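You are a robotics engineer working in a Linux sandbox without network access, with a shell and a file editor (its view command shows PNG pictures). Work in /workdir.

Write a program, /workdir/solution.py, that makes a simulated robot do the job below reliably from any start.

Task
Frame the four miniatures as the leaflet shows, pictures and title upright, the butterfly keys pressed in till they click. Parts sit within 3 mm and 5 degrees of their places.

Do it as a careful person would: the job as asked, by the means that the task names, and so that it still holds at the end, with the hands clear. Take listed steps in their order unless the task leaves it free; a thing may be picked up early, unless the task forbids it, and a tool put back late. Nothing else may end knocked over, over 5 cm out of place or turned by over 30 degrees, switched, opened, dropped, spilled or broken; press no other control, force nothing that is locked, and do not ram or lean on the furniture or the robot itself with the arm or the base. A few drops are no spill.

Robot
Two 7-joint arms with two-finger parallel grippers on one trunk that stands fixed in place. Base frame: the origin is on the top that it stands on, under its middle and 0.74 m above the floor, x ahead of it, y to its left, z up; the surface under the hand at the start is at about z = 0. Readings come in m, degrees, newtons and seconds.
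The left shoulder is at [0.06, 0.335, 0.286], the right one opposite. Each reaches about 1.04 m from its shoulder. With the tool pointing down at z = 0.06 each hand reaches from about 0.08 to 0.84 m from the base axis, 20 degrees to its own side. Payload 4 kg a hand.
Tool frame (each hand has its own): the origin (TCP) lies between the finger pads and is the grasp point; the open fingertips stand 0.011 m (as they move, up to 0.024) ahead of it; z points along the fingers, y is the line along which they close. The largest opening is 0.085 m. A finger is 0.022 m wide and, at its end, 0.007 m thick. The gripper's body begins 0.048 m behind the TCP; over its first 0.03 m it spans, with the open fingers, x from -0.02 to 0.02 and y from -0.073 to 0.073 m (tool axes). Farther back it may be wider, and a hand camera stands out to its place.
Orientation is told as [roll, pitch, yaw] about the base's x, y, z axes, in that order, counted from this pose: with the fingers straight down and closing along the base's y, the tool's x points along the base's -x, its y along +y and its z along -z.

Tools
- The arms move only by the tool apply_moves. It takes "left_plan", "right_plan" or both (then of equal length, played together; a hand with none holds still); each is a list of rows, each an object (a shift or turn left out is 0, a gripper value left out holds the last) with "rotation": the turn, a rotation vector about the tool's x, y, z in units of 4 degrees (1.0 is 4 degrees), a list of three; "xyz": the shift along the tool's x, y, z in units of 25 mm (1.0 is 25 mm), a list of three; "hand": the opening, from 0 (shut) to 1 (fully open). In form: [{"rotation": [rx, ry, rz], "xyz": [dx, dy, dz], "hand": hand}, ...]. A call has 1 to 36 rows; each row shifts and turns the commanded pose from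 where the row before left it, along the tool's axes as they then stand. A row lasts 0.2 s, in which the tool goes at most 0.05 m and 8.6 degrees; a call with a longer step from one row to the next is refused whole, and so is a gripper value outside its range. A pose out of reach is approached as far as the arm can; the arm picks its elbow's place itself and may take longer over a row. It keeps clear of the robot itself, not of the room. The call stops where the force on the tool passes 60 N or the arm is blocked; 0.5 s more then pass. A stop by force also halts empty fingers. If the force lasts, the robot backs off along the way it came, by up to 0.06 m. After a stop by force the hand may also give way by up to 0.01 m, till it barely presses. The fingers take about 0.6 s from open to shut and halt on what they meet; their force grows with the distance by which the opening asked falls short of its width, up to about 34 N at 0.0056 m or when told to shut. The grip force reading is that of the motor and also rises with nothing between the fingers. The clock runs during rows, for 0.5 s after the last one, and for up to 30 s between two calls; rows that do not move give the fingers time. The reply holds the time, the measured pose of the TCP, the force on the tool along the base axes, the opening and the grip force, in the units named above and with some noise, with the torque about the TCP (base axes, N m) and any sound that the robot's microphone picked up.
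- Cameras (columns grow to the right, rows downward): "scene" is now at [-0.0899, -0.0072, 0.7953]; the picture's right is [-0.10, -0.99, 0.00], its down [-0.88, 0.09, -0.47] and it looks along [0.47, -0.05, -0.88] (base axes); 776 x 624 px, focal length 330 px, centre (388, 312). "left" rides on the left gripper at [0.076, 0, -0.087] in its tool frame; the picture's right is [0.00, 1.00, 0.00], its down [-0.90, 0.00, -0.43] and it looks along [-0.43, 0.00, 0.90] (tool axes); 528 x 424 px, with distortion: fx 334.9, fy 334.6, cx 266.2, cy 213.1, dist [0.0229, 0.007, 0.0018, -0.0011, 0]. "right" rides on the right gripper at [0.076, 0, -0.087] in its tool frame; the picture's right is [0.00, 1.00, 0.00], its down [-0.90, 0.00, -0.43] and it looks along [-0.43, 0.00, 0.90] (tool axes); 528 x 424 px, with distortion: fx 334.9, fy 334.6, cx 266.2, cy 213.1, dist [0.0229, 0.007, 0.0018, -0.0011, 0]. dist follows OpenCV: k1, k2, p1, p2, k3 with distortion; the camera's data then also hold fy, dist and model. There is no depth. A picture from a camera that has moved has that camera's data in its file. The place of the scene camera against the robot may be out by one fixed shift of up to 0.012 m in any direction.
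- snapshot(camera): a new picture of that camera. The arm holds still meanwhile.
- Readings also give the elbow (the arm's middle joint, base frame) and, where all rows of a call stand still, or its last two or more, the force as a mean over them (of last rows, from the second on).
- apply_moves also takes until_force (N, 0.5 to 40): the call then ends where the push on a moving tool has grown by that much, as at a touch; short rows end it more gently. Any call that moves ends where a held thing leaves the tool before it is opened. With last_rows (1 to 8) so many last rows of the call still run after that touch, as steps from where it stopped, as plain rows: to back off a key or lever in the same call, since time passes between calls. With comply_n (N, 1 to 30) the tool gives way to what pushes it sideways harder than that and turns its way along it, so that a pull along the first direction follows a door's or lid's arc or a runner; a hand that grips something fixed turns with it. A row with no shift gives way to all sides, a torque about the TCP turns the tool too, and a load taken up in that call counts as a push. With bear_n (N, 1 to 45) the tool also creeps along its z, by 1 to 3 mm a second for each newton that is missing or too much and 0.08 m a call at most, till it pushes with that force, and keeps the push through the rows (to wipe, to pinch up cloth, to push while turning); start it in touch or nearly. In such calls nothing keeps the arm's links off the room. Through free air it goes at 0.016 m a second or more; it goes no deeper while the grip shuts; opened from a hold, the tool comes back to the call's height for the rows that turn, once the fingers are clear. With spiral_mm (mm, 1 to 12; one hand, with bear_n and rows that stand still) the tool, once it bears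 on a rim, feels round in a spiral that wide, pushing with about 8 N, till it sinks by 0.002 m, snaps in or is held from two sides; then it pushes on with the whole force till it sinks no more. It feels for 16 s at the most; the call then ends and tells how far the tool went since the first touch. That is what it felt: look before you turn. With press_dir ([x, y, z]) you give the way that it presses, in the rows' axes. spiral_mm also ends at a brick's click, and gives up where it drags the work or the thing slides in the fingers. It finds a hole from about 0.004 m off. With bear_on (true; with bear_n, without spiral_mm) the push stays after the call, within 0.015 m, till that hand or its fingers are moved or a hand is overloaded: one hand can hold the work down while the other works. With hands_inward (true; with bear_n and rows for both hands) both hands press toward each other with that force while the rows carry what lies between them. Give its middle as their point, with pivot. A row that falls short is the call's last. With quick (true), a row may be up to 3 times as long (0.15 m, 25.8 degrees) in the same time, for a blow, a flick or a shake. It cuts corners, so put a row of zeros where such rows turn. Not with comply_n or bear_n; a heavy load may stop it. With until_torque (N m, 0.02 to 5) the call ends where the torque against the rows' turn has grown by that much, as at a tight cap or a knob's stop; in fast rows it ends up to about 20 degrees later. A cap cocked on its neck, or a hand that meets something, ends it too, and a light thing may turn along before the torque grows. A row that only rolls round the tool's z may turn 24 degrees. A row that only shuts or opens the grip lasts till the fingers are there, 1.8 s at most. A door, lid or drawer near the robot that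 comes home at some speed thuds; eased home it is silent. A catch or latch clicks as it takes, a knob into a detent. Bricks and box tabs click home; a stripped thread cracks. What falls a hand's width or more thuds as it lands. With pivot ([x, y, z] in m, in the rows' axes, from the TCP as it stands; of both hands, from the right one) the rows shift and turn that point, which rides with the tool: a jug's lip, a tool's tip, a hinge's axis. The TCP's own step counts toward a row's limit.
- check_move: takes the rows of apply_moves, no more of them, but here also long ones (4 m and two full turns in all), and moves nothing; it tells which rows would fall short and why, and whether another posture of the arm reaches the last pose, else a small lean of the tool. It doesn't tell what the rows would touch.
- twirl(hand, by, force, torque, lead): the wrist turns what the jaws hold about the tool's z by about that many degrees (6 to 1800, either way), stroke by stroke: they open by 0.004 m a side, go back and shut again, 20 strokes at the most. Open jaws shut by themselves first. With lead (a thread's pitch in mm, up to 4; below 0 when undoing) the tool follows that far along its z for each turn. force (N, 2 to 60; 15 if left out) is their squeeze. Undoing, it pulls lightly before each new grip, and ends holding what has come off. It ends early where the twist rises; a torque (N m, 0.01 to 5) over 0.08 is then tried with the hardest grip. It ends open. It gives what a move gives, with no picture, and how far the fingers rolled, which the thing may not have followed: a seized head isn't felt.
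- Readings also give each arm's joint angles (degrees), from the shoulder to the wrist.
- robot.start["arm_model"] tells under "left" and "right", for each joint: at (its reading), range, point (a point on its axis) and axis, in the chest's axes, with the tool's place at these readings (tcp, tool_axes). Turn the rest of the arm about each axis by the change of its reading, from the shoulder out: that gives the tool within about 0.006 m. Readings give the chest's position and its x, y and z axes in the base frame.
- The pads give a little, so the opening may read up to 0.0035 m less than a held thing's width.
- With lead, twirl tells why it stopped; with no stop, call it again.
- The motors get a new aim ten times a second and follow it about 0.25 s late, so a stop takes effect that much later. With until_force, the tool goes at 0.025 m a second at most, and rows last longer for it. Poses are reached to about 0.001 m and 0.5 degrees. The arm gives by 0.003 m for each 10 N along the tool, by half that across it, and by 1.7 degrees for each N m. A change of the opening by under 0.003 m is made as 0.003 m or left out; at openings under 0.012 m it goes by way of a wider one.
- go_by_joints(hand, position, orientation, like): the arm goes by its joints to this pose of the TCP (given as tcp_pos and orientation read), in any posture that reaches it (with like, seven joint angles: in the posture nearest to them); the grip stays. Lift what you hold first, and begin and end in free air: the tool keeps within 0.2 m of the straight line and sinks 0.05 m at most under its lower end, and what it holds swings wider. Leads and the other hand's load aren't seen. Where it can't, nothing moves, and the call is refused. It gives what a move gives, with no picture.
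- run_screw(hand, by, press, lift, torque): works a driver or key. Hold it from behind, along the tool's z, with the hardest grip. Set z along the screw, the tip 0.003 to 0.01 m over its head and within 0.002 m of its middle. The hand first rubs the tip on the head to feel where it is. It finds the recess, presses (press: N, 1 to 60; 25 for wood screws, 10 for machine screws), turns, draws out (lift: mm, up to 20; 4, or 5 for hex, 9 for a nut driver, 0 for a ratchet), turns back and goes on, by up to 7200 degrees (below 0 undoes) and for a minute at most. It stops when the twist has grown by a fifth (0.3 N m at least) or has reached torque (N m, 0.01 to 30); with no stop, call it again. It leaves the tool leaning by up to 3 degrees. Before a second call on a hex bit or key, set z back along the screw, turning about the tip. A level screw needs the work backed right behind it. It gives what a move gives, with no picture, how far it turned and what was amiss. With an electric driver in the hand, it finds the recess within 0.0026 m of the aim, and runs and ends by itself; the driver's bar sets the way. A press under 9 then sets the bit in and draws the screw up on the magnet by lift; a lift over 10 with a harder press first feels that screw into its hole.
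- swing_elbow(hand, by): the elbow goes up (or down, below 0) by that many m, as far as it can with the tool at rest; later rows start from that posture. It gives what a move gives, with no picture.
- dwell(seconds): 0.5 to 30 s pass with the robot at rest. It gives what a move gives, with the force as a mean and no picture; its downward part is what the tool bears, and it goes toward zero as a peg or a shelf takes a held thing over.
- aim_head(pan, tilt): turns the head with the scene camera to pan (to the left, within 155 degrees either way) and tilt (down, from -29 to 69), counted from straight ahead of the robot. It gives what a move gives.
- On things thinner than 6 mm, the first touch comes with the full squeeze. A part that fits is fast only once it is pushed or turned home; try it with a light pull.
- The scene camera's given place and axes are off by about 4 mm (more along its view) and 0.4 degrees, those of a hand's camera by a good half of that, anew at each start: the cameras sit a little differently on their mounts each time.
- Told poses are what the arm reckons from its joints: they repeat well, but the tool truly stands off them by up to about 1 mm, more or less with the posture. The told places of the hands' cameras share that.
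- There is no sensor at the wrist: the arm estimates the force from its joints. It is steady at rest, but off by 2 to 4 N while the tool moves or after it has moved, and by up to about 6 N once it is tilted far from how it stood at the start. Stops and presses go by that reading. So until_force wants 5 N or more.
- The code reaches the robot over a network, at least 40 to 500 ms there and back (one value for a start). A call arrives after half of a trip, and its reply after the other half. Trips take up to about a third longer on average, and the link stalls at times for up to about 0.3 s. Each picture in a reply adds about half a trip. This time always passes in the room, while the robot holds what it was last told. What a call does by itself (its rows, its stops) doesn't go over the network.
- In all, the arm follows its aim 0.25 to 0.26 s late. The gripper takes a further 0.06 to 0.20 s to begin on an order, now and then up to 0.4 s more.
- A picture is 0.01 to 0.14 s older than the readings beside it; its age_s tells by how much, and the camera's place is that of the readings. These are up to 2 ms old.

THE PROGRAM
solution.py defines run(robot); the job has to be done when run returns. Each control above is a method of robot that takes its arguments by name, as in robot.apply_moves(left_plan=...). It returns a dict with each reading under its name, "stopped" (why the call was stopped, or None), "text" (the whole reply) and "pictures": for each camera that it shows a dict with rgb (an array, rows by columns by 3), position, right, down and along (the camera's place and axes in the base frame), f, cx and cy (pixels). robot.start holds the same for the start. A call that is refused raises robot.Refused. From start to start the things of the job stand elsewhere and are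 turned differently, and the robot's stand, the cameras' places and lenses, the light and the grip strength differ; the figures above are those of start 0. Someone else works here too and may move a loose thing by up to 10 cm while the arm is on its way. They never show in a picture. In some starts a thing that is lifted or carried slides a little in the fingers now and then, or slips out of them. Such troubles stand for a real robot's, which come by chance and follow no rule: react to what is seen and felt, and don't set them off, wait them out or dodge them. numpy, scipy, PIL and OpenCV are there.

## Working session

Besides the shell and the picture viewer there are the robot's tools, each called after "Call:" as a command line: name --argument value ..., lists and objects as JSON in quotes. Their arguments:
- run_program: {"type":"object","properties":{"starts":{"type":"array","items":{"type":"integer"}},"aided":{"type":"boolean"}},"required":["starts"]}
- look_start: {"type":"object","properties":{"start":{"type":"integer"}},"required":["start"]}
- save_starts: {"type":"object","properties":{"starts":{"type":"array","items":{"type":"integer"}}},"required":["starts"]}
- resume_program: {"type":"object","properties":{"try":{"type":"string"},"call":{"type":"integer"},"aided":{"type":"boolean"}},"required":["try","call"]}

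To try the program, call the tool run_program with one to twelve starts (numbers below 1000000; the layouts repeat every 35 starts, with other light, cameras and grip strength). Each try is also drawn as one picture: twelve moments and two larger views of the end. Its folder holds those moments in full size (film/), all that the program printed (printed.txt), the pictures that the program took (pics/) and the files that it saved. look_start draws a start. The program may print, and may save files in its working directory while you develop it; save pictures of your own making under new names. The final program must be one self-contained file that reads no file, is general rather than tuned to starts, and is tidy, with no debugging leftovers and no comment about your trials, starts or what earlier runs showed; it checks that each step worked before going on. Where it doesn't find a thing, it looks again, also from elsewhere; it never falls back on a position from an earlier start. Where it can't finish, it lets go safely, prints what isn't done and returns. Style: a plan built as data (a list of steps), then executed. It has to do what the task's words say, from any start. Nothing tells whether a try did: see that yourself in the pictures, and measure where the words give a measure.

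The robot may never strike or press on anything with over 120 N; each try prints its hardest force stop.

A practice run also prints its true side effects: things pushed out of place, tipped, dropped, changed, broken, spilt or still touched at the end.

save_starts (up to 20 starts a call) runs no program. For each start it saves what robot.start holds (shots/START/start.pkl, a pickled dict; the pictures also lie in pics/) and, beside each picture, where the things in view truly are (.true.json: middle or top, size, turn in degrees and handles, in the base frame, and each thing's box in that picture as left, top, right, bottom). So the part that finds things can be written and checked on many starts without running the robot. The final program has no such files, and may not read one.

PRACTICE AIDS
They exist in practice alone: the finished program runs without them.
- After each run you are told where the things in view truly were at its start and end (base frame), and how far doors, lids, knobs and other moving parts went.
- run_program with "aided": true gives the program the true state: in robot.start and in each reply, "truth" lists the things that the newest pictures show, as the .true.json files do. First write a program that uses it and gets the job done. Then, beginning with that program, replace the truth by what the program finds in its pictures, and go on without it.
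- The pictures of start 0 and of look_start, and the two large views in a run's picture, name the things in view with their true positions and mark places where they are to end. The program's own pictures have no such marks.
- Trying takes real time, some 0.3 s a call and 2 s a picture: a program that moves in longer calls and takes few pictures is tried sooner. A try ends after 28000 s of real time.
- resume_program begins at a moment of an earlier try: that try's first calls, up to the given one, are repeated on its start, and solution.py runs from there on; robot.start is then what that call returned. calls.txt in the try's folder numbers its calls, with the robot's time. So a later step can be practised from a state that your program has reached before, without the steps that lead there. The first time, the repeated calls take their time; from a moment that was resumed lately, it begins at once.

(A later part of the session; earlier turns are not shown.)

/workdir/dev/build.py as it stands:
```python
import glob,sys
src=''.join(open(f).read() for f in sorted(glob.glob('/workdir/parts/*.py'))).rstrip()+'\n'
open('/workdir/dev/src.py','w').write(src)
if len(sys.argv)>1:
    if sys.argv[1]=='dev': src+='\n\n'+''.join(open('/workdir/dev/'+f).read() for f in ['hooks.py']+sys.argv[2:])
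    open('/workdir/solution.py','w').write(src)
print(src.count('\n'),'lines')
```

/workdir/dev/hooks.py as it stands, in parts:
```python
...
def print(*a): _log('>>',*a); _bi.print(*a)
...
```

```bash
cd /workdir && python3 dev/build.py && python3 dev/build.py final && python3 dev/smoke.py; wc -l solution.py; ls dev runs | tail -80
```

```text
1824 lines
1824 lines
UNDEFINED x top
UNDEFINED up top
UNDEFINED side top
UNDEFINED point top
UNDEFINED y top
UNDEFINED z top
UNDEFINED balls top
UNDEFINED colour top
UNDEFINED shape top
UNDEFINED tips top
UNDEFINED kind top
UNDEFINED way top
UNDEFINED name top
UNDEFINED turn top
butterfly key 13 left cost 23 [ 176. -150.    5.   70.    0.  -90.] 0.1s
butterfly key 13 left cost 19 [440. 216.   5.  70.   0.   0.] 0.1s
butterfly key 12.4 left cost 18 [ 164. -270.    6.   70.    0.   90.] 0.1s
butterfly key 12.4 left cost 19 [440. 216.   6.  70.   0.   0.] 0.1s
butterfly key 22 left cost 18 [ 160. -270.    6.   70.    0.   90.] 0.1s
butterfly key 22 left cost 19 [440. 220.   6.  70.   0.   0.] 0.1s
title plate 9 left cost 23 [ 215. -314.    8.   70.    0. -180.] 0.2s
title plate 9 left cost 19 [440. 214.   8.  70.   0.   0.] 0.0s
title plate 18 left cost 24 [ 178. -150.    4.   70.    0.  -90.] 0.1s
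title plate 18 left cost 19 [440. 218.   4.  70.   0.   0.] 0.0s
moulding 32 right cost 10 [ 158. -390.    8.   48.    0.   90.] 0.3s bench 0.0 [  1.  28.   9.  42.  14.  80.  91. 123.]
moulding 32 right cost 11 [ 158. -390.    8.   48.    0.   90.] 0.4s bench 0.0 [ 28.   1.  42.   9.  80.  14. 123.  91.]
moulding 32 right cost 11 [170. -70.   0.   0.   0. -90.] 3.7s bench 0.0 [ 15.  15.  34.  34.  70.  70. 163. 163.]
moulding 32 right cost 10 [ 158. -390.    8.   48.    0.   90.] 0.3s bench 0.0 [  1.  28.   9.  42.  14.  80.  91. 123.]
moulding 32 right cost 11 [ 158. -390.    8.   48.    0.   90.] 0.4s bench 0.0 [ 28.   1.  42.   9.  80.  14. 123.  91.]
moulding 32 right cost 11 [170. -70.   0.   0.   0. -90.] 3.7s bench 0.0 [ 15.  15.  34.  34.  70.  70. 163. 163.]
1824 solution.py
025_start56
025_start91
026_start126
026_start161
026_start21
026_start55
026_start56
026_start57
026_start58
026_start59
026_start60
026_start65
026_start66
026_start91
029_start12
029_start21
029_start3
029_start91
030_start178
030_start184
030_start186
030_start187
030_start188
030_start191
030_start195
030_start196
030_start197
030_start199
030_start201
030_start206
031_start12345
031_start23458
031_start32
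031_start33
031_start34
031_start34581
031_start4010
031_start5131
031_start6051
031_start7013
031_start8124
031_start9257
032_start210
032_start214
032_start221
032_start226
032_start231
032_start232
033_start245
033_start249
033_start254
033_start256
033_start258
033_start261
033_start266
033_start267
034_start112665
034_start142091
034_start192350
034_start252851
034_start430334
034_start432947
034_start453909
034_start523190
034_start727556
034_start753693
034_start773359
034_start777227
035_start189616
035_start236701
035_start245996
035_start324287
035_start337912
035_start424644
035_start432824
035_start437625
035_start447715
035_start486103
035_start801198
035_start89851
```

```bash
cd /workdir && cp -r parts dev/parts_v5 && cp solution.py dev/final_v4.py && python3 -c "
import random
r=random.SystemRandom()
print([35*r.randrange(100,28000)+l for l in (20,24,30)])
"; nproc
```

```text
[429260, 294689, 98590]
2
```

Call:
run_program --starts '[429260,294689,98590]'

```text
start 429260: the program ran to its end; ended at 768 s after 348 calls; force stops 0; side effects: none; picture: runs/036_start429260/film.png
truly, at the start (base frame, m): green miniature painting middle [0.103, -0.017, 0.006], turned 68.0 degrees; yellow miniature painting middle [0.399, -0.531, 0.006], turned 38.0 degrees; red miniature painting middle [0.251, -0.463, 0.006], turned -105.0 degrees; blue miniature painting middle [0.351, -0.095, 0.006], turned -127.0 degrees; pinned moulding middle [0.541, -0.653, 0.016], turned 173.0 degrees; moulding middle [0.382, 0.045, 0.011], turned -14.0 degrees; moulding middle [0.197, -0.558, 0.011], turned -165.0 degrees; moulding middle [0.432, 0.163, 0.011], turned 178.0 degrees; title plate middle [0.579, -0.586, 0.005], turned 9.0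 degrees; butterfly key middle [0.247, 0.134, 0.007], turned -173.0 degrees; butterfly key middle [0.215, -0.072, 0.007], turned -163.0 degrees; butterfly key middle [0.504, -0.211, 0.007], turned 75.0 degrees; leaflet middle [0.648, -0.314, 0.133], turned -89.0 degrees; frame back middle [0.345, -0.27, 0.015], turned -90.0 degrees
truly, at the end (base frame, m): green miniature painting middle [0.38, -0.235, 0.021], turned -90.0 degrees; yellow miniature painting middle [0.38, -0.307, 0.021], turned -90.0 degrees; red miniature painting middle [0.308, -0.235, 0.021], turned -90.0 degrees; blue miniature painting middle [0.308, -0.307, 0.021], turned -90.0 degrees; pinned moulding middle [0.248, -0.271, 0.031], turned -90.0 degrees; moulding middle [0.344, -0.367, 0.026], turned 0.0 degrees; moulding middle [0.344, -0.175, 0.026], turned -180.0 degrees; moulding middle [0.44, -0.27, 0.026], turned 90.0 degrees; title plate middle [0.248, -0.271, 0.042], turned -90.0 degrees; butterfly key middle [0.44, -0.366, 0.034], turned -179.0 degrees; butterfly key middle [0.248, -0.367, 0.034], turned 89.0 degrees; butterfly key middle [0.248, -0.175, 0.034], turned -180.0 degrees; butterfly key middle [0.44, -0.174, 0.034], turned 90.0 degrees; sketchbook middle [0.355, -0.825, 0.009], turned -95.0 degrees
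fit the red miniature: the red miniature is no longer where it was
fit the title plate: the title plate slipped out of the fingers
fit the title plate: the title plate lies on another face than it seemed
The miniatures are framed.

start 294689: the program ran to its end; ended at 627 s after 285 calls; force stops 0; side effects: none; picture: runs/036_start294689/film.png
truly, at the start (base frame, m): green miniature painting middle [0.145, -0.044, 0.006], turned 94.0 degrees; yellow miniature painting middle [0.569, -0.644, 0.006], turned -27.0 degrees; red miniature painting middle [0.398, -0.656, 0.006], turned 21.0 degrees; blue miniature painting middle [0.524, 0.005, 0.006], turned 177.0 degrees; pinned moulding middle [0.3, -0.457, 0.016], turned 16.0 degrees; moulding middle [0.341, 0.036, 0.011], turned -8.0 degrees; moulding middle [0.204, -0.554, 0.011], turned -179.0 degrees; moulding middle [0.314, 0.154, 0.011], turned -161.0 degrees; title plate middle [0.417, -0.57, 0.005], turned -155.0 degrees; butterfly key middle [0.212, -0.109, 0.007], turned 143.0 degrees; butterfly key middle [0.249, -0.028, 0.007], turned 32.0 degrees; butterfly key middle [0.444, -0.062, 0.007], turned -133.0 degrees; butterfly key middle [0.194, -0.203, 0.007], turned 57.0 degrees; frame back middle [0.345, -0.27, 0.015], turned -90.0 degrees; leaflet middle [0.654, -0.284, 0.133], turned -95.0 degrees; shut pencil case middle [0.365, 0.285, 0.017], turned -82.0 degrees
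truly, at the end (base frame, m): green miniature painting middle [0.381, -0.234, 0.021], turned -90.0 degrees; yellow miniature painting middle [0.381, -0.307, 0.021], turned -90.0 degrees; red miniature painting middle [0.309, -0.235, 0.021], turned -90.0 degrees; blue miniature painting middle [0.31, -0.307, 0.021], turned -90.0 degrees; pinned moulding middle [0.249, -0.271, 0.031], turned -90.0 degrees; moulding middle [0.345, -0.366, 0.026], turned 0.0 degrees; moulding middle [0.345, -0.174, 0.026], turned -180.0 degrees; moulding middle [0.441, -0.27, 0.026], turned 90.0 degrees; title plate middle [0.249, -0.271, 0.042], turned -90.0 degrees; butterfly key middle [0.249, -0.175, 0.034], turned -180.0 degrees; butterfly key middle [0.441, -0.366, 0.034], turned 0.0 degrees; butterfly key middle [0.441, -0.174, 0.034], turned -90.0 degrees; butterfly key middle [0.249, -0.367, 0.034], turned 90.0 degrees; sketchbook middle [0.355, -0.825, 0.009], turned -95.0 degrees
The miniatures are framed.

start 98590: the program ran to its end; ended at 1237 s after 410 calls; force stops 0; side effects: none; picture: runs/036_start98590/film.png
truly, at the start (base frame, m): green miniature painting middle [0.074, -0.204, 0.006], turned 51.0 degrees; yellow miniature painting middle [0.455, -0.477, 0.006], turned 95.0 degrees; red miniature painting middle [0.349, -0.516, 0.006], turned -20.0 degrees; blue miniature painting middle [0.469, -0.07, 0.006], turned 115.0 degrees; pinned moulding middle [0.303, -0.681, 0.016], turned 15.0 degrees; moulding middle [0.349, 0.09, 0.011], turned 16.0 degrees; moulding middle [0.303, -0.593, 0.011], turned -1.0 degrees; moulding middle [0.269, 0.177, 0.011], turned -4.0 degrees; title plate middle [0.464, -0.558, 0.005], turned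 -135.0 degrees; butterfly key middle [0.307, -0.072, 0.007], turned -122.0 degrees; butterfly key middle [0.092, -0.06, 0.007], turned 90.0 degrees; butterfly key middle [0.387, -0.111, 0.007], turned -170.0 degrees; butterfly key middle [0.211, -0.046, 0.007], turned 75.0 degrees; frame back middle [0.345, -0.27, 0.015], turned -90.0 degrees; leaflet middle [0.67, -0.281, 0.133], turned -89.0 degrees; shut pencil case middle [0.365, 0.285, 0.017], turned -82.0 degrees
truly, at the end (base frame, m): green miniature painting middle [0.381, -0.235, 0.021], turned -90.0 degrees; yellow miniature painting middle [0.381, -0.306, 0.021], turned -90.0 degrees; red miniature painting middle [0.309, -0.234, 0.021], turned -89.0 degrees; blue miniature painting middle [0.31, -0.306, 0.021], turned -90.0 degrees; pinned moulding middle [0.249, -0.269, 0.031], turned -90.0 degrees; moulding middle [0.349, 0.089, 0.011], turned 17.0 degrees; moulding middle [0.345, -0.366, 0.026], turned 0.0 degrees; moulding middle [0.331, 0.124, 0.011], turned 16.0 degrees; title plate middle [0.464, -0.558, 0.005], turned -135.0 degrees; butterfly key middle [0.307, -0.072, 0.007], turned -122.0 degrees; butterfly key middle [0.092, -0.06, 0.007], turned 90.0 degrees; butterfly key middle [0.387, -0.111, 0.007], turned -170.0 degrees; butterfly key middle [0.211, -0.046, 0.007], turned 75.0 degrees; sketchbook middle [0.355, -0.825, 0.009], turned -95.0 degrees
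fit the red miniature: the red miniature slipped out of the fingers
fit the right moulding: the moulding slipped out of the fingers
fit the right moulding: the fingers met something beside the moulding
fit the right moulding: the fingers met something beside the moulding
fit the right moulding: the fingers met something beside the moulding
fit the right moulding: the fingers met something beside the moulding
fit the right moulding: the fingers met something beside the moulding
fit the right moulding: the fingers met something beside the moulding
fit the top moulding: no moulding is to be found within reach
fit the top moulding: the fingers met something beside the moulding
fit the top moulding: the fingers met something beside the moulding
fit the top moulding: the fingers met something beside the moulding
fit the top moulding: the fingers met something beside the moulding
fit the top moulding: the fingers met something beside the moulding
fit the top moulding: the fingers met something beside the moulding
Not done: fit the top moulding; fit the left moulding; fit the top right key; press the top right key; fit the top left key; press the top left key; fit the bottom left key; press the bottom left key; fit the bottom right key; press the bottom right key; fit the title plate; look over the frame
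```

```bash
cd /workdir && cat runs/036_start98590/printed.txt; ls runs/036_start98590 runs/036_start98590/pics | head -150; sed -n 1,400p runs/036_start98590/calls.txt | cut -c1-160 | sed -n 130,260p
```

```text
fit the red miniature: the red miniature slipped out of the fingers
fit the right moulding: the moulding slipped out of the fingers
fit the right moulding: the fingers met something beside the moulding
fit the right moulding: the fingers met something beside the moulding
fit the right moulding: the fingers met something beside the moulding
fit the right moulding: the fingers met something beside the moulding
fit the right moulding: the fingers met something beside the moulding
fit the right moulding: the fingers met something beside the moulding
fit the top moulding: no moulding is to be found within reach
fit the top moulding: the fingers met something beside the moulding
fit the top moulding: the fingers met something beside the moulding
fit the top moulding: the fingers met something beside the moulding
fit the top moulding: the fingers met something beside the moulding
fit the top moulding: the fingers met something beside the moulding
fit the top moulding: the fingers met something beside the moulding
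Not done: fit the top moulding; fit the left moulding; fit the top right key; press the top right key; fit the top left key; press the top left key; fit the bottom left key; press the bottom left key; fit the bottom right key; press the bottom right key; fit the title plate; look over the frame
runs/036_start98590:
calls.txt
film
film.png
pics
printed.txt
solution.py

runs/036_start98590/pics:
000_left.json
000_left.png
000_right.json
000_right.png
000_scene.json
000_scene.png
001_scene.json
001_scene.png
010_left.json
010_left.png
013_left.json
013_left.png
019_right.json
019_right.png
022_right.json
022_right.png
025_scene.json
025_scene.png
029_left.json
029_left.png
032_left.json
032_left.png
040_left.json
040_left.png
047_left.json
047_left.png
053_right.json
053_right.png
055_right.json
055_right.png
062_right.json
062_right.png
069_right.json
069_right.png
071_right.json
071_right.png
073_right.json
073_right.png
082_right.json
082_right.png
084_right.json
084_right.png
087_right.json
087_right.png
089_right.json
089_right.png
095_right.json
095_right.png
102_right.json
102_right.png
107_left.json
107_left.png
109_left.json
109_left.png
112_left.json
112_left.png
118_left.json
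118_left.png
124_left.json
124_left.png
127_left.json
127_left.png
129_left.json
129_left.png
134_right.json
134_right.png
136_right.json
136_right.png
143_right.json
143_right.png
150_right.json
150_right.png
153_right.json
153_right.png
155_right.json
155_right.png
162_right.json
162_right.png
165_right.json
165_right.png
167_right.json
167_right.png
170_right.json
170_right.png
175_right.json
175_right.png
177_right.json
177_right.png
180_right.json
180_right.png
182_right.json
182_right.png
187_right.json
187_right.png
189_right.json
189_right.png
192_right.json
192_right.png
194_right.json
194_right.png
199_right.json
199_right.png
201_right.json
201_right.png
204_right.json
204_right.png
206_right.json
206_right.png
211_right.json
211_right.png
213_right.json
213_right.png
216_right.json
216_right.png
218_right.json
218_right.png
223_right.json
223_right.png
225_right.json
225_right.png
228_right.json
228_right.png
230_right.json
230_right.png
235_right.json
235_right.png
237_right.json
237_right.png
241_right.json
241_right.png
243_right.json
243_right.png
248_right.json
248_right.png
254_right.json
254_right.png
257_scene.json
257_scene.png
259_right.json
259_right.png
262_left.json
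130 363.0 s go_by_joints
131 363.5 s snapshot
132 365.0 s apply_moves
133 365.4 s snapshot
134 380.2 s go_by_joints
135 380.6 s snapshot
136 386.1 s apply_moves
137 386.6 s snapshot
138 390.4 s apply_moves
139 391.9 s apply_moves
140 393.8 s apply_moves
141 395.8 s go_by_joints
142 396.1 s snapshot
143 397.6 s apply_moves
144 398.0 s snapshot
145 413.8 s go_by_joints
146 414.2 s snapshot
147 419.7 s apply_moves
148 420.1 s snapshot
149 423.9 s apply_moves
150 425.4 s apply_moves
151 427.4 s apply_moves
152 429.3 s go_by_joints
153 429.7 s snapshot
154 431.2 s apply_moves
155 431.6 s snapshot
156 453.0 s go_by_joints
157 453.4 s snapshot
158 458.4 s apply_moves
159 458.8 s snapshot
160 462.7 s apply_moves
161 464.2 s apply_moves
162 466.1 s apply_moves
163 468.2 s go_by_joints
164 468.6 s snapshot
165 470.1 s apply_moves
166 470.5 s snapshot
167 484.1 s go_by_joints
168 484.5 s snapshot
169 489.8 s apply_moves
170 490.2 s snapshot
171 494.0 s apply_moves
172 495.5 s apply_moves
173 497.4 s apply_moves
174 498.9 s go_by_joints
175 499.3 s snapshot
176 501.0 s apply_moves
177 501.4 s snapshot
178 516.1 s go_by_joints
179 516.5 s snapshot
180 521.9 s apply_moves
181 522.3 s snapshot
182 526.1 s apply_moves
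183 527.6 s apply_moves
184 529.4 s apply_moves
185 531.4 s go_by_joints
186 531.8 s snapshot
187 533.3 s apply_moves
188 533.6 s snapshot
189 548.1 s go_by_joints
190 548.5 s snapshot
191 554.0 s apply_moves
192 554.4 s snapshot
193 558.4 s apply_moves
194 559.9 s apply_moves
195 561.6 s apply_moves
196 563.1 s go_by_joints
197 563.5 s snapshot
198 565.0 s apply_moves
199 565.4 s snapshot
200 584.3 s go_by_joints
201 586.7 s go_by_joints
202 587.1 s snapshot
203 591.7 s apply_moves
204 592.0 s snapshot
205 595.8 s apply_moves
206 597.3 s apply_moves
207 599.2 s apply_moves
208 603.0 s go_by_joints
209 603.4 s snapshot
210 606.0 s apply_moves
211 609.7 s apply_moves
212 611.4 s apply_moves
213 612.9 s apply_moves
214 614.6 s apply_moves
215 615.0 s snapshot
216 619.0 s go_by_joints
217 619.4 s snapshot
218 622.3 s go_by_joints
219 622.7 s snapshot
220 625.3 s go_by_joints
221 626.5 s go_by_joints
222 626.9 s snapshot
223 632.7 s go_by_joints
224 636.2 s go_by_joints
225 636.6 s snapshot
226 638.1 s apply_moves
227 638.5 s snapshot
228 650.5 s go_by_joints
229 650.9 s snapshot
230 652.5 s apply_moves
231 652.9 s snapshot
232 666.6 s go_by_joints
233 667.0 s snapshot
234 668.5 s apply_moves
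235 668.9 s snapshot
236 681.8 s go_by_joints
237 682.2 s snapshot
238 683.7 s apply_moves
239 684.1 s snapshot
240 694.8 s go_by_joints
241 695.1 s snapshot
242 696.6 s apply_moves
243 697.0 s snapshot
244 707.1 s go_by_joints
245 707.5 s snapshot
246 709.8 s apply_moves
247 710.1 s snapshot
248 721.7 s go_by_joints
249 722.1 s snapshot
250 723.6 s apply_moves
251 724.0 s snapshot
252 734.6 s go_by_joints
253 735.0 s snapshot
254 736.5 s apply_moves
255 736.9 s snapshot
256 752.3 s go_by_joints
257 752.7 s snapshot
258 754.3 s apply_moves
259 754.8 s snapshot
260 766.8 s go_by_joints
```

View /workdir/runs/036_start98590/film.png

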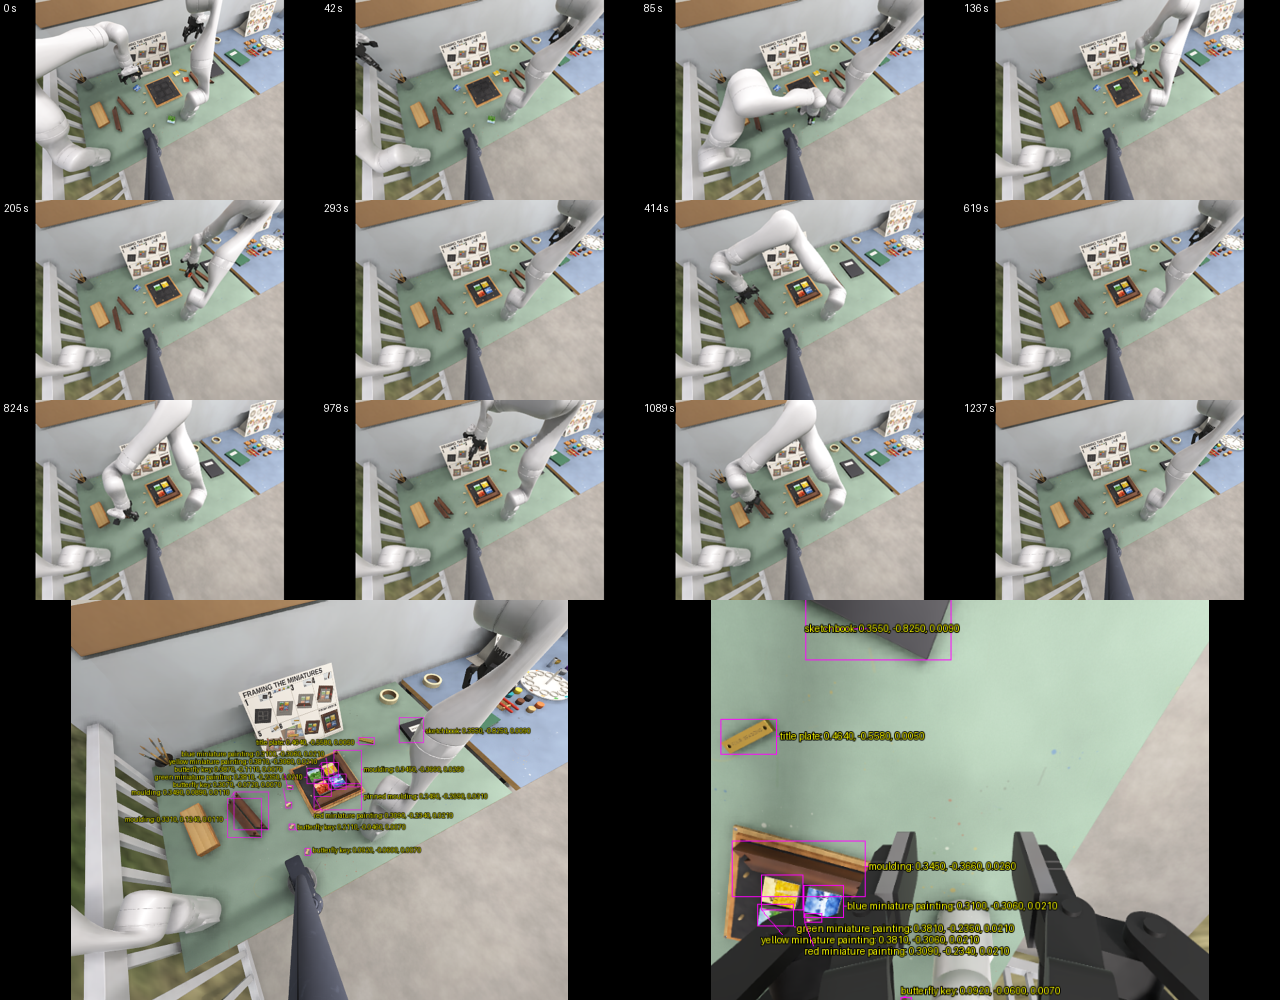

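```bash
cd /workdir && cat parts/h_job.py
```

```text
# ---------------------------------------------------------------- the job

@dataclass(eq=False)
class Place:
    """One part's place in the finished frame."""
    name: str
    kind: Kind
    seat: np.ndarray    # in the board's frame
    pinned: bool = False


class Job:
    def __init__(self, robot):
        self.robot, self.arms = robot, Arms(robot)
        self.board = {}             # its pose as each hand's camera measures it
        self.scene_shift = pose()   # corrects the scene camera's told place
        self.loose = []             # the parts that lie about
        self.struck_off = []        # parts taken off that list; nothing is laid down where they were
        self.filled = []            # the places that have their part
        self.failed = []            # tool poses at which a grip went wrong
        self.clue = None            # where a part was last expected in vain
        self.upset = set()          # names of the kinds of which one may have tumbled
        self.roll_axis = (1, 0, 0)  # a tumbled part is always rolled the same way round

    # ---- the bench

    def scene_view(self):
        picture = self.robot.snapshot(camera='scene')['pictures']['scene']
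        return View(picture, self.scene_shift @ told_pose(picture))

    @staticmethod
    def find_leaflet(view, bench):
        """The score and the pose of the leaflet's foot, sought behind the frame."""
        return sweep(view, LEAFLET_FOOT, 'paper', bench @ pose(y=240), (150, 90), 3, range(-20, 21, 2))[0]

    def find_frame(self):
        """Finds the frame and the leaflet, which stands at its top, roughly; parks the arms."""
        arms, view = self.arms, self.scene_view()
        [(back_score, back)] = sweep(view, BOARD, 'black', pose(400), (250, 400), 4, range(0, 90, 5))
        sides = quarter_turns(refine([view], BOARD, back, rings=()).pose)
        leaflet_score, leaflet, bench = max(((*self.find_leaflet(view, T), T) for T in sides), key=lambda side: side[0])
        arms.room = Room(raised(bench, BOARD.height), leaflet)
        arms.room.mind(arms.joints)
        for hand in HANDS:
            arms.use(hand)
            arms.park()
            arms.room.mind(arms.joints)
        if back_score < 1.0 or leaflet_score < 0.6:
            raise Trouble('the frame back or the leaflet does not show well')

    def calibrate(self, hand):
        """Finds how the hand's camera really sits, and the board's pose, from two opposite views of the pegs."""
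        arms, rough = self.arms, self.arms.room.board
        arms.use(hand)
        pairs = [[rough @ pose(yaw=yaw + turn) @ pose(-25, 0, 175, pitch=tilt) @ DOWN for turn in (0, 180)]
                 for tilt in (0, 10) for yaw in (0, 90, 180, 270)]

        def effort(pair):
            (first, a), (second, b) = (arms.room.posture(hand, [T], arms.balls) for T in pair)
            if a is None or b is None:
                return math.inf
            return (first + second + (abs(a - arms.joints[hand]).max() + abs(a - b).max()) / 100
                    + 20 * sum(np.allclose(T, F) for T in pair for F in self.failed))

        views, tools = [], []
        for T in min(pairs, key=effort):
            self.failed.append(T)
            arms.travel(T)
            views.append(arms.look())
            tools.append(arms.tool)
        arms.camera[hand], self.board[hand] = solve_camera(views, tools, rough)
        self.failed.clear()
        if len(self.board) == 1:
            self.scene_shift = pose(*(self.board[hand][:2, 3] - rough[:2, 3]))
            arms.room.board, arms.room.leaflet = self.board[hand], self.scene_shift @ arms.room.leaflet

    def overviews(self):
        """Yields pictures of the bench: the scene camera's, then the parked hands' of what the arms hide from it."""
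        self.arms.park()
        view, room = self.scene_view(), self.arms.room
        _, room.leaflet = self.find_leaflet(view, room.bench)
        yield view
        for hand in sorted(HANDS, key=lambda hand: -SIDE[hand] * room.board[1, 3]):
            self.arms.use(hand)
            self.arms.open_wide()
            self.arms.travel(*room.parked[hand])
            yield self.arms.look()

    def like(self, kind):
        return [part for part in self.loose if part.kind.name == kind.name]

    def missing(self, kind):
        return max(0, sum(place.kind is kind and place not in self.filled for place in PLACES) - len(self.like(kind)))

    def list_parts(self, view):
        """Adds the missing parts that show in an overview to the list of loose parts."""
        room = self.arms.room
        view.hide(carry(room.bench, JIG_BASE.corners), 1)
        view.hide(carry(room.leaflet, LEAFLET), 1)
        view.hide(MAST_FOOT, 1)
        for part in self.loose + self.struck_off:
            view.hide(carry(part.pose, part.kind.shape.corners), 1)
        for kind, step, turn, least in SURVEY:
            for score, T in sweep(view, kind.shape, kind.colour, room.bench @ pose(y=25), (500, 340), step,
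                                  range(0, kind.period, turn), self.missing(kind)) if self.missing(kind) else ():
                if score > least:
                    self.loose.append(Part(kind, refine([view], kind.shape, T, (4, 4, 0.05, 0.02, 0.02, 15), ()).pose))
                    view.hide(carry(T, kind.shape.corners), 1)

    def survey(self):
        for view in self.overviews():
            self.list_parts(view)
            if not any(self.missing(place.kind) for place in PLACES):
                return

    def ways_to_lie(self, kind):
        return [way for way in KINDS if way.name == kind.name] if kind.name in self.upset else [kind]

    def remember(self, view, kind, sighting):
        """Puts a part that a hand's camera has seen on the list, in place of older notes of it."""
        part = Part(kind, sighting.pose)
        self.struck_off = [old for old in self.struck_off if math.dist(old.pose[:2, 3], part.pose[:2, 3]) > 40]
        for old in self.like(kind):
            distance = math.dist(old.pose[:2, 3], part.pose[:2, 3])
            if distance < 20:
                self.loose.remove(old)
                part.pinned = old.pinned
            if distance < 3 and old.sure:
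                part.kind, part.sure = old.kind, True
        if sighting.seen > 0.75:
            part.pinned = has_pins(view, part.pose) if kind is MOULDINGS else None
            part.pose = upright(view, kind, part.pose)
        if part.kind.tumbled and part.kind not in TUMBLED_MOULDINGS:
            part.pose = max(quarter_turns(part.pose)[::kind.period // 90], key=lambda T: T[:3, 0] @ self.roll_axis)
        self.loose.append(part)
        return part

    def inspect(self, sought):
        """Renews the list of loose parts from a hand's picture; returns those like `sought` that show well."""
        view, centre = self.arms.look(), sought.pose[:2, 3].copy()
        for part in self.loose:
            near = math.dist(part.pose[:2, 3], centre) < part.kind.shape.radius + 80
            if near and part is not sought and not part.askew:
                sighting = refine([view], part.kind.shape, part.pose, rings=(3,))
                if sighting.support > 0.6 and sighting.seen > 0.4:
                    part.pose = sighting.pose
        self.struck_off.append(sought)
        found = spot([view], self.ways_to_lie(sought.kind), centre, 125, self.frame(), guesses=[sought.pose])
        parts = [(self.remember(view, kind, sighting), sighting) for kind, sighting in found]
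        self.loose = [part for part in self.loose if part is not sought]
        return [part for part, sighting in parts if sighting.seen > 0.75]

    def scan(self, place, centre):
        """Looks round a point for a place's part, however it lies; tells whether one turned up."""
        kind, known = place.kind, len(self.loose) + len(self.filled)
        self.upset.add(kind.name)
        views = self.arms.survey_from((*centre, 10), 110 + kind.shape.radius / 2)
        if self.sits(views, place):
            self.filled.append(place)
        seated = [carry(self.arms.room.board @ p.seat, kind.shape.corners) for p in self.filled if p.kind is kind]
        for found in spot(views, self.ways_to_lie(kind), centre, 100, self.frame(), self.obstacles(), seated=seated):
            self.remember(views[0], *found)
        return len(self.loose) + len(self.filled) > known

    def trace_lost(self, place):
        """Looks where a part was dropped or disturbed."""
        clues = [part.pose[:2, 3] for part in self.loose if part.lost]
        self.loose = [part for part in self.loose if not part.lost]
        for self.clue in clues:
            if self.scan(place, self.clue):
                return

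    def searches(self, place):
        """Looks ever wider for a missing part, and yields after each look."""
        if not self.missing(place.kind):
            # All are known but none suits, so their pins need another look.
            for part in self.like(place.kind):
                part.pinned = None
            yield True
        for view in self.overviews():
            self.list_parts(view)
            yield True
        grid = box((0, -170, 170, -340, 340, -510, 510), (-215, -55, 105, 265), [0])
        points = [(x, y) for x, y, _ in carry(self.arms.room.bench, grid) if x > 50]
        if self.clue is not None:
            points = [self.clue] + sorted(points, key=lambda point: math.dist(point, self.clue))
        for point in points:
            with contextlib.suppress(Trouble):
                self.scan(place, point)
            yield True
        self.struck_off, self.failed = [], []

    def frame(self):
        """The jig and the frame as it now stands, as (prism, pose)."""
        room = self.arms.room
        return ([(prism, room.bench) for prism in (JIG_BASE, JIG_RIM, BOARD)]
                + [(place.kind.shape, room.board @ place.seat) for place in self.filled])

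    def obstacles(self, but=None):
        return self.frame() + [(part.kind.shape, part.pose) for part in self.loose if part is not but]

    def free_spots(self, kind, near, but=None):
        """Poses in which a part can lie on the bench with room for the fingers, the roomy and near ones first."""
        bench, radius = self.arms.room.bench, kind.shape.radius
        obstacles = self.obstacles(but) + [(part.kind.shape, part.pose) for part in self.struck_off]
        outline = kind.shape.points[::max(1, len(kind.shape.points) // 24)]
        step, turn = (20, 30) if radius > 100 else (40, 90)
        grid = carry(bench, box(range(-400, 401, step), range(-175, 175, 45), [0]))
        tight = []
        for point, yaw in itertools.product(sorted(grid[:, :2], key=lambda point: math.dist(point, near)),
                                            range(0, 360, turn)):
            T = pose(*point, yaw=yaw)
            rim = carry(T, outline)
            if rim[:, 0].min() > 150 and np.all(abs(carry(inv(bench), rim)[:, :2]) < (440, 190)):
                room = min((-prism.depth(carry(inv(P), rim)).max() for prism, P in obstacles
                            if math.dist(point, P[:2, 3]) < prism.radius + radius + 40), default=40)
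                if room >= 40:
                    yield T
                elif room > 18:
                    tight.append(T)
        yield from tight

    def room_for_hand(self, T, opening, but):
        """Whether a hand that leans low over the bench at pose T is clear of all that lies there."""
        balls = moved_balls(T, hand_balls(opening))
        balls = balls[balls[:, 2] - balls[:, 3] < 42]
        x, y, _ = carry(inv(self.arms.room.bench), balls[:, :3]).T
        return (abs(x).max() < 440 and y.max() < 215
                and all((prism.depth(carry(inv(P), balls[:, :3])) < -balls[:, 3]).all()
                        for prism, P in self.obstacles(but)))

    # ---- taking a part

    def grasps(self, part, but=None, anyhow=False):
        """A function that gives the best grasp with which to put this part in some pose, or None."""
        options = grips(part, self.obstacles(but or part), self.failed, anyhow)
        return functools.partial(choose_grasp, self.arms.room, part, options, self.arms.joints, self.arms.hand)

    def onward(self, part, place, but=None):
        """A grasp that takes a part to its seat or, if it has tumbled, rolls it over; or None."""
        grasp_for = self.grasps(part, but)
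        if not part.kind.tumbled:
            return grasp_for(self.arms.room.board @ place.seat)
        for T in itertools.islice(self.free_spots(part.kind, part.pose[:2, 3], but or part), 40):
            T = rolled(part.kind, T)
            grasp = grasp_for(T)
            if grasp and self.room_for_hand(T @ grasp.tool, grasp.opening, but or part):
                return replace(grasp, stopover=T)
        return None

    def plan_grasp(self, part, place):
        """The grasp that takes the part on or, where that is awkward, to a stopover; None if it is out of reach."""
        grasp = None if part.askew else self.onward(part, place)
        if not grasp or grasp.cost > 22 + 12 * part.kind.tumbled:
            grasp_for = self.grasps(part, anyhow=True)
            for T in itertools.islice(self.free_spots(part.kind, part.pose[:2, 3], part), 0, 120, 3):
                first = grasp_for(T)
                if first and grasp and first.cost + 8 > grasp.cost:
                    break
                then = first and self.onward(Part(part.kind, T @ pose(yaw=first.turn)), place, part)
                if then and (not grasp or then.cost + 8 < grasp.cost):
                    return replace(first, stopover=T @ pose(yaw=first.turn))
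        return grasp

    def setbacks(self, part):
        """How often a grip has gone wrong where this part seems to lie."""
        return sum(part.kind.shape.depth([(inv(part.pose) @ T)[:3, 3]])[0] > -15 for T in self.failed)

    def candidates(self, place):
        return [part for part in self.like(place.kind) if part.pinned in (None, place.pinned)]

    def select(self, place):
        """The loose part that suits this place best, with an eye on the places still to fill."""
        parts = self.candidates(place)
        urgent = [part for part in parts if part.askew or part.kind.tumbled or part.pinned]
        if urgent or len(parts) == 1:
            return (urgent or parts)[-1]
        places = [place] + [p for p in PLACES if p is not place and p not in self.filled
                            and (p.kind, p.pinned) == (place.kind, place.pinned)]
        grasps = [[self.onward(part, p) for part in parts] for p in places[:len(parts)]]
        return parts[linear_sum_assignment([[grasp.cost if grasp else 60 for grasp in row] for row in grasps])[1][0]]

    def approach(self, place):
        """Brings a hand over a part for this place and looks at it; returns the part and the grasp.

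        Returns None if the part turns out to sit in its place."""
        arms, searches, part, clear = self.arms, self.searches(place), None, []
< truncated lines 288-292 >
... raise Trouble(f'no {place.kind.name} is to be found within reach', worth=4)
            if place in self.filled:
                return None
            part = part or self.select(place)
            grasp = self.plan_grasp(part, place) if self.setbacks(part) < 3 else None
            if grasp is None:
                self.loose.remove(part)
                self.struck_off.append(part)
                part = None
                continue
            look = grasp.on(part) @ pose(*part.kind.look)
            if (part in clear and grasp.hand == arms.hand and np.less(apart(arms.tool, look), (30, 25)).all()
                    and abs(grasp.joints - arms.joints[arms.hand]).max() < 60):
                return part, grasp
            arms.use(grasp.hand)
            arms.open_wide()
            self.failed.append(grasp.on(part))
            arms.travel(look, grasp.joints)
            self.failed.pop()
            if part.askew:
                return part, grasp
            expected, clear = part.pose[:2, 3], self.inspect(part)
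            near = [p for p in self.candidates(place) if math.dist(p.pose[:2, 3], expected) < 130]
            part = min(near, key=lambda p: math.dist(p.pose[:2, 3], expected), default=None)
            if not clear:
                self.clue = expected
        raise Trouble(f'no {place.kind.name} could be made out from near')

    def check_before_grip(self, part):
        """Measures the part once more from just above it."""
        view, sigma = self.arms.look(), (3, 3, 0.3, 1, 1, 3) if part.askew else LYING
        fits = [(way, refine([view], way.shape, part.pose, sigma)) for way in self.ways_to_lie(part.kind)]
        found = distinct((way, sighting) for way, sighting in fits
                         if sighting.support > (0.45 if way.shape is PLATE else 0.55)
                         and right_face(view, way, sighting) and np.less(apart(sighting.pose, part.pose), (4, 8)).all())
        if not found:
            part.lost = part.askew
            raise Trouble(f'the {part.kind.name} is no longer where it was')
        kind, part.pose = found[0][0], found[0][1].pose
        if kind is not part.kind and not part.sure:
            part.kind, part.sure = kind, True
            raise Trouble(f'the {kind.name} lies on another face than it seemed')

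    def pick(self, part, grasp):
        """Grips the part and lifts it."""
        arms, kind, over = self.arms, part.kind, functools.partial(grasp.on, part)
        self.failed.append(over(0))
        if apart(arms.tool, over(0))[1] > 25:
            arms.travel(over(100), arms.room.posture(arms.hand, [over(100), over(0)], arms.balls)[1])
        arms.move(over(kind.shape.height + 14), opening=grasp.opening)
        self.check_before_grip(part)
        arms.feel(over(kind.shape.height + 4), over(0))
        part.lost = True
        if math.dist(arms.tool[:3, 3], over(0)[:3, 3]) > 2:
            raise Trouble(f'the fingers met something beside the {kind.name}')
        arms.set_fingers(0)
        if not -3.5 < arms.opening - grasp.width < 2 + abs(grasp.lean) / 5:
            arms.set_fingers(grasp.opening)
            raise Trouble(f'the fingers did not close on the {kind.name}')
        self.failed.pop()
        self.loose.remove(part)
        error = inv(over(0)) @ arms.tool
        arms.load = (kind, grasp.tool @ pose(error[0, 3], 0, error[2, 3], pitch=turn_between(pose(), error)[1]))
        arms.width, arms.heard, self.clue = min(arms.opening, grasp.width), '', None
        arms.rise()

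    def let_go(self, away):
        """Opens the fingers a little and draws them back in this direction."""
        arms = self.arms
        arms.load = None
        arms.set_fingers(arms.width + 5)
        arms.move(*(pose(*np.multiply(away, distance)) @ arms.aim for distance in (12, 35)), stride=12)

    def lay_down(self, spots):
        """Lays the held part on the bench, in the first of these poses that the hand can reach."""
        arms, (kind, held) = self.arms, self.arms.load
        for T in spots:
            above = raised(T @ held, SAFE_HEIGHT + 6)
            joints = arms.room.posture(arms.hand, [above, T @ held], arms.balls)[1]
            if joints is not None:
                arms.travel(above, joints)
                arms.move(raised(T @ held, 30))
                arms.feel(raised(T @ held, -8), force=6)
                doubtful = abs(arms.tool[2, 3] - (T @ held)[2, 3]) > 5
                self.loose.append(Part(kind, pose(*T[:2, 3], yaw=yaw_of(T)), lost=doubtful))
                self.roll_axis = T[:3, 0]
                return self.let_go(-arms.tool[:3, 2])
        raise Trouble(f'there is no room to lay the {kind.name} down')

    # ---- putting it in

    def landmarks(self, place, mouldings=False):
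        """The bare pegs, and if wanted the other mouldings, as shapes with their poses on the board."""
        sides = [p for p in self.filled + [place] * mouldings if p.kind is MOULDINGS]
        return ([(PEG, T) for T in PEGS if all(math.dist(T[:2, 3], side.seat[:2, 3]) > 55 for side in sides)]
                + [(MOULDING_TOP, side.seat) for side in sides if mouldings and side is not place])

    def target(self, place):
        """What is measured to find a place, as a shape in the frame of its seat."""
        if place.kind is KEYS:
            return RECESS
        if place.kind is TITLE:
            marks = [(MOULDING_TOP, BOTTOM.seat)] + [(pin, BOTTOM.seat @ T) for pin, T in PINS]
        else:
            marks = self.landmarks(place)
        return Group((shape, inv(place.seat) @ T) for shape, T in marks)

    def measure(self, place):
        """Measures the held part and its seat in one picture; returns the seat."""
        arms, (kind, held) = self.arms, self.arms.load
        view = arms.look()
        part = held_pose(view, kind, arms.tool @ inv(held), arms.tool)
        if part.support < 0.45 or apart(part.pose, arms.tool @ inv(held))[1] > 12:
            raise Trouble(f'the {kind.name} is not square in the fingers')
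        arms.load = (kind, inv(part.pose) @ arms.tool)
        view.hide(carry(part.pose, kind.shape.corners))
        sigma = (3, 3, 0.05, 0.02, 0.02, 0.1) if kind is KEYS else (3, 3, 0.3, 0.1, 0.1, 1)
        seat = refine([view], self.target(place), self.board[arms.hand] @ place.seat, sigma, (2, 4))
        if seat.support < 0.4:
            raise Trouble(f'the place of the {place.name} cannot be made out')
        return seat.pose

    def insert(self, seat):
        """Lowers the held part into its seat, feeling round if it catches; tells whether it went in."""
        arms, (kind, held) = self.arms, self.arms.load

        def standing():
            return carry(inv(seat) @ arms.tool @ inv(held), (0, 0, 0))[2] - kind.stop

        aside = pose(y=-2.5) if kind is MOULDINGS else pose()
        arms.move(raised(seat @ aside @ held, min(kind.hover[-1], kind.entry + 20)))
        arms.feel(raised(seat @ aside @ held, kind.entry + 4), raised(seat @ held, kind.entry + 3),
                  raised(seat @ held, kind.stop or -6))
        if 1.7 < standing() < kind.entry + 5:
            arms.bear(15, spiral_mm=4)
        if kind is TITLE and standing() < 3.5:
            arms.feel(raised(arms.aim, -10), force=15)
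        return standing() < (2.4 if kind.shape is MINIATURE else 3.5)

    def sits(self, views, place):
        """Whether the pictures show the place's part within 3 mm and 5 degrees of its seat, the right way up."""
        kind, board = place.kind, self.board[self.arms.hand]
        marks = refine(views, Group(self.landmarks(place, mouldings=True)), board, (3, 3, 0.3, 0.1, 0.1, 0.7), (2, 4))
        seat = (marks.pose if marks.support > 0.45 else board) @ place.seat
        found = refine(views, kind.shape, raised(seat, 0.5), (3, 3, 0.5, 0.2, 0.2, 3))
        error = inv(seat) @ upright(views[0], kind, found.pose)
        shift, turn = math.hypot(*error[:2, 3]), apart(error, pose())[1]
        if kind.shape is MINIATURE:
            # Down in its pocket it has less play than this, and none of the black back shows within its outline.
            if shift > 2.2 or turn > 1.3 or colour_share(views[0], MINIATURE, 'black', found.pose) > 0.06:
                return False
        return found.seen > 0.7 and genuine(views[0], kind, found, 0.55) and max(shift, error[2, 3]) < 3 and turn < 5

    def take(self, place):
        """Gets a part for the place into a hand so that it can be fitted; returns the grasp, or None if it sits."""
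        for _ in range(8):
            plan = self.approach(place)
            if plan is None:
                return None
            part, grasp = plan
            self.pick(part, grasp)
            if grasp.stopover is None:
                return grasp
            self.lay_down([grasp.stopover])
        raise Trouble(f'the {place.kind.name} cannot be gripped so that it reaches its place')

    def fit(self, place):
        """Takes a part to its place in the frame and sees that it sits there."""
        arms, kind, grasp = self.arms, place.kind, self.take(place)
        if grasp is None:
            return
        turn = pose(yaw=grasp.turn)
        poses = seating_poses(kind, arms.room.board @ place.seat @ turn, grasp.tool)
        joints = arms.room.posture(arms.hand, poses, hand_balls(grasp.opening))[1]
        for _ in range(2):
            arms.travel(poses[0], joints)
            seat = self.measure(place) @ turn
            if self.insert(seat):
                break
        else:
            raise Trouble(f'the {kind.name} does not go in')
        self.loose.append(Part(kind, seat, lost=True))
        self.let_go((0, 0, 1))
        arms.move(poses[2], opening=FULL_OPENING)
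        if not self.sits([arms.look()], place):
            raise Trouble(f'the {kind.name} does not sit in its place')
        self.loose.pop()
        self.filled.append(place)

    def press(self, place):
        """Presses a key in with the shut fingers, harder and harder, till it clicks."""
        arms = self.arms
        if place not in self.filled:
            self.fit(place)
        if 'snap' not in arms.heard:
            # A leaning hand presses with the lower edge of its fingertips.
            pushes = [(hand, self.board[hand] @ place.seat @ grip_pose(0, spin, tilt, edge, KEY.height), tilt / 3)
                      for tilt, edge in ((0, 0), (10, 10), (20, 10)) for hand in HANDS for spin in KEYS.spins]
            options = [(hand, [raised(T, 22), T], cost) for hand, T, cost in pushes]
            hand, (above, T), joints = arms.easiest(options, hand_balls(0))
            arms.use(hand)
            arms.set_fingers(0)
            arms.travel(above, joints)
            for force in (22, 38):
                if 'snap' not in arms.heard:
                    arms.feel(raised(T, -32), force=force)
            if 'snap' not in arms.heard:
                arms.bear(45)
            arms.move(above)
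        if 'snap' not in arms.heard:
            self.upset.add(KEYS.name)
            self.filled.remove(place)
            self.loose.append(Part(TUMBLED_KEYS[0], raised(self.board[arms.hand] @ place.seat, 1)))
            raise Trouble('the key does not click; it has to come out again')

    def review(self):
        """Looks over the frame, from nearer where a part does not show well; what has come loose is fitted anew."""
        arms, amiss = self.arms, []
        for place in PLACES:
            if place not in self.filled:
                self.fit(place)
        views = arms.survey_from(arms.room.board[:3, 3] + (0, 0, 15), 190)
        for place in PLACES:
            if not any(self.sits([view], place) for view in views):
                seat = arms.room.board @ place.seat
                views = arms.survey_from(seat[:3, 3], 110 + place.kind.shape.radius / 2) + views[:2]
                if not any(self.sits([view], place) for view in views[:2]):
                    amiss.append(place)
        for place in amiss:
            if place in PICTURES + [NAMEPLATE]:
                self.filled.remove(place)
                self.loose.append(Part(place.kind, arms.room.board @ place.seat, lost=True))
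        if amiss:
            raise Trouble('not seen in place: ' + ', '.join(place.name for place in amiss))

    # ---- carrying out the plan

    def free_hand(self):
        """Gets the working hand empty and into free air after something went wrong."""
        arms = self.arms
        self.loose, arms.fallen = self.loose + arms.fallen, []
        if arms.load:
            self.lay_down(self.free_spots(arms.load[0], arms.tool[:2, 3]))
        if arms.hand:
            arms.rise()

    def attempt(self, step):
        """Carries out a step, trying again after trouble; tells whether it got done."""
        tries = step.tries
        while tries > 0:
            try:
                self.free_hand()
                step.action(self, *step.arguments)
                return True
            except (Trouble, self.robot.Refused, ValueError, cv2.error) as trouble:
                print(f'{step.title}: {trouble}')
                tries -= getattr(trouble, 'worth', 1)
        return False

    def stand_clear(self):
        self.free_hand()
        self.arms.park()


@dataclass(frozen=True)
class Step:
    title: str
    action: object
    arguments: tuple = ()
    tries: int = 3


BOTTOM = Place('pinned moulding', MOULDINGS, pose(0, -96), pinned=True)
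PICTURES = [Place(MINIATURES[colour].name, MINIATURES[colour], pose(x, y))
            for colour, x, y in (('green', -36, 36), ('yellow', 36, 36), ('red', -36, -36), ('blue', 36, -36))]
SIDES = [Place(f'{name} moulding', MOULDINGS, pose(yaw=turn) @ BOTTOM.seat)
         for name, turn in (('right', 90), ('top', 180), ('left', 270))]
CORNERS = [Place(f'{name} key', KEYS, pose(yaw=turn) @ pose(96.2, 96.2, 12.5, yaw=-45))
           for name, turn in (('top right', 0), ('top left', 90), ('bottom left', 180), ('bottom right', 270))]
NAMEPLATE = Place('title plate', TITLE, raised(BOTTOM.seat, MOULDING.height))
PLACES = PICTURES + [BOTTOM] + SIDES + CORNERS + [NAMEPLATE]


def fitting(place):
    return Step(f'fit the {place.name}', Job.fit, (place,), tries=10)


def pressing(place):
    return Step(f'press the {place.name}', Job.press, (place,), tries=6)


PLAN = [
    Step('find the frame', Job.find_frame),
    *(Step(f'set up the {hand} camera', Job.calibrate, (hand,)) for hand in HANDS),
    Step('find the parts', Job.survey),
    *(fitting(place) for place in PICTURES + [BOTTOM] + SIDES),
    *(step for place in CORNERS for step in (fitting(place), pressing(place))),
    fitting(NAMEPLATE),
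    Step('look over the frame', Job.review, tries=6),
]


def run(robot):
    job, left = Job(robot), list(PLAN)
    try:
        while left and job.attempt(left[0]):
            left.pop(0)
    finally:
        job.attempt(Step('stand clear', Job.stand_clear))
        print('Not done: ' + '; '.join(step.title for step in left) if left else 'The miniatures are framed.')
```

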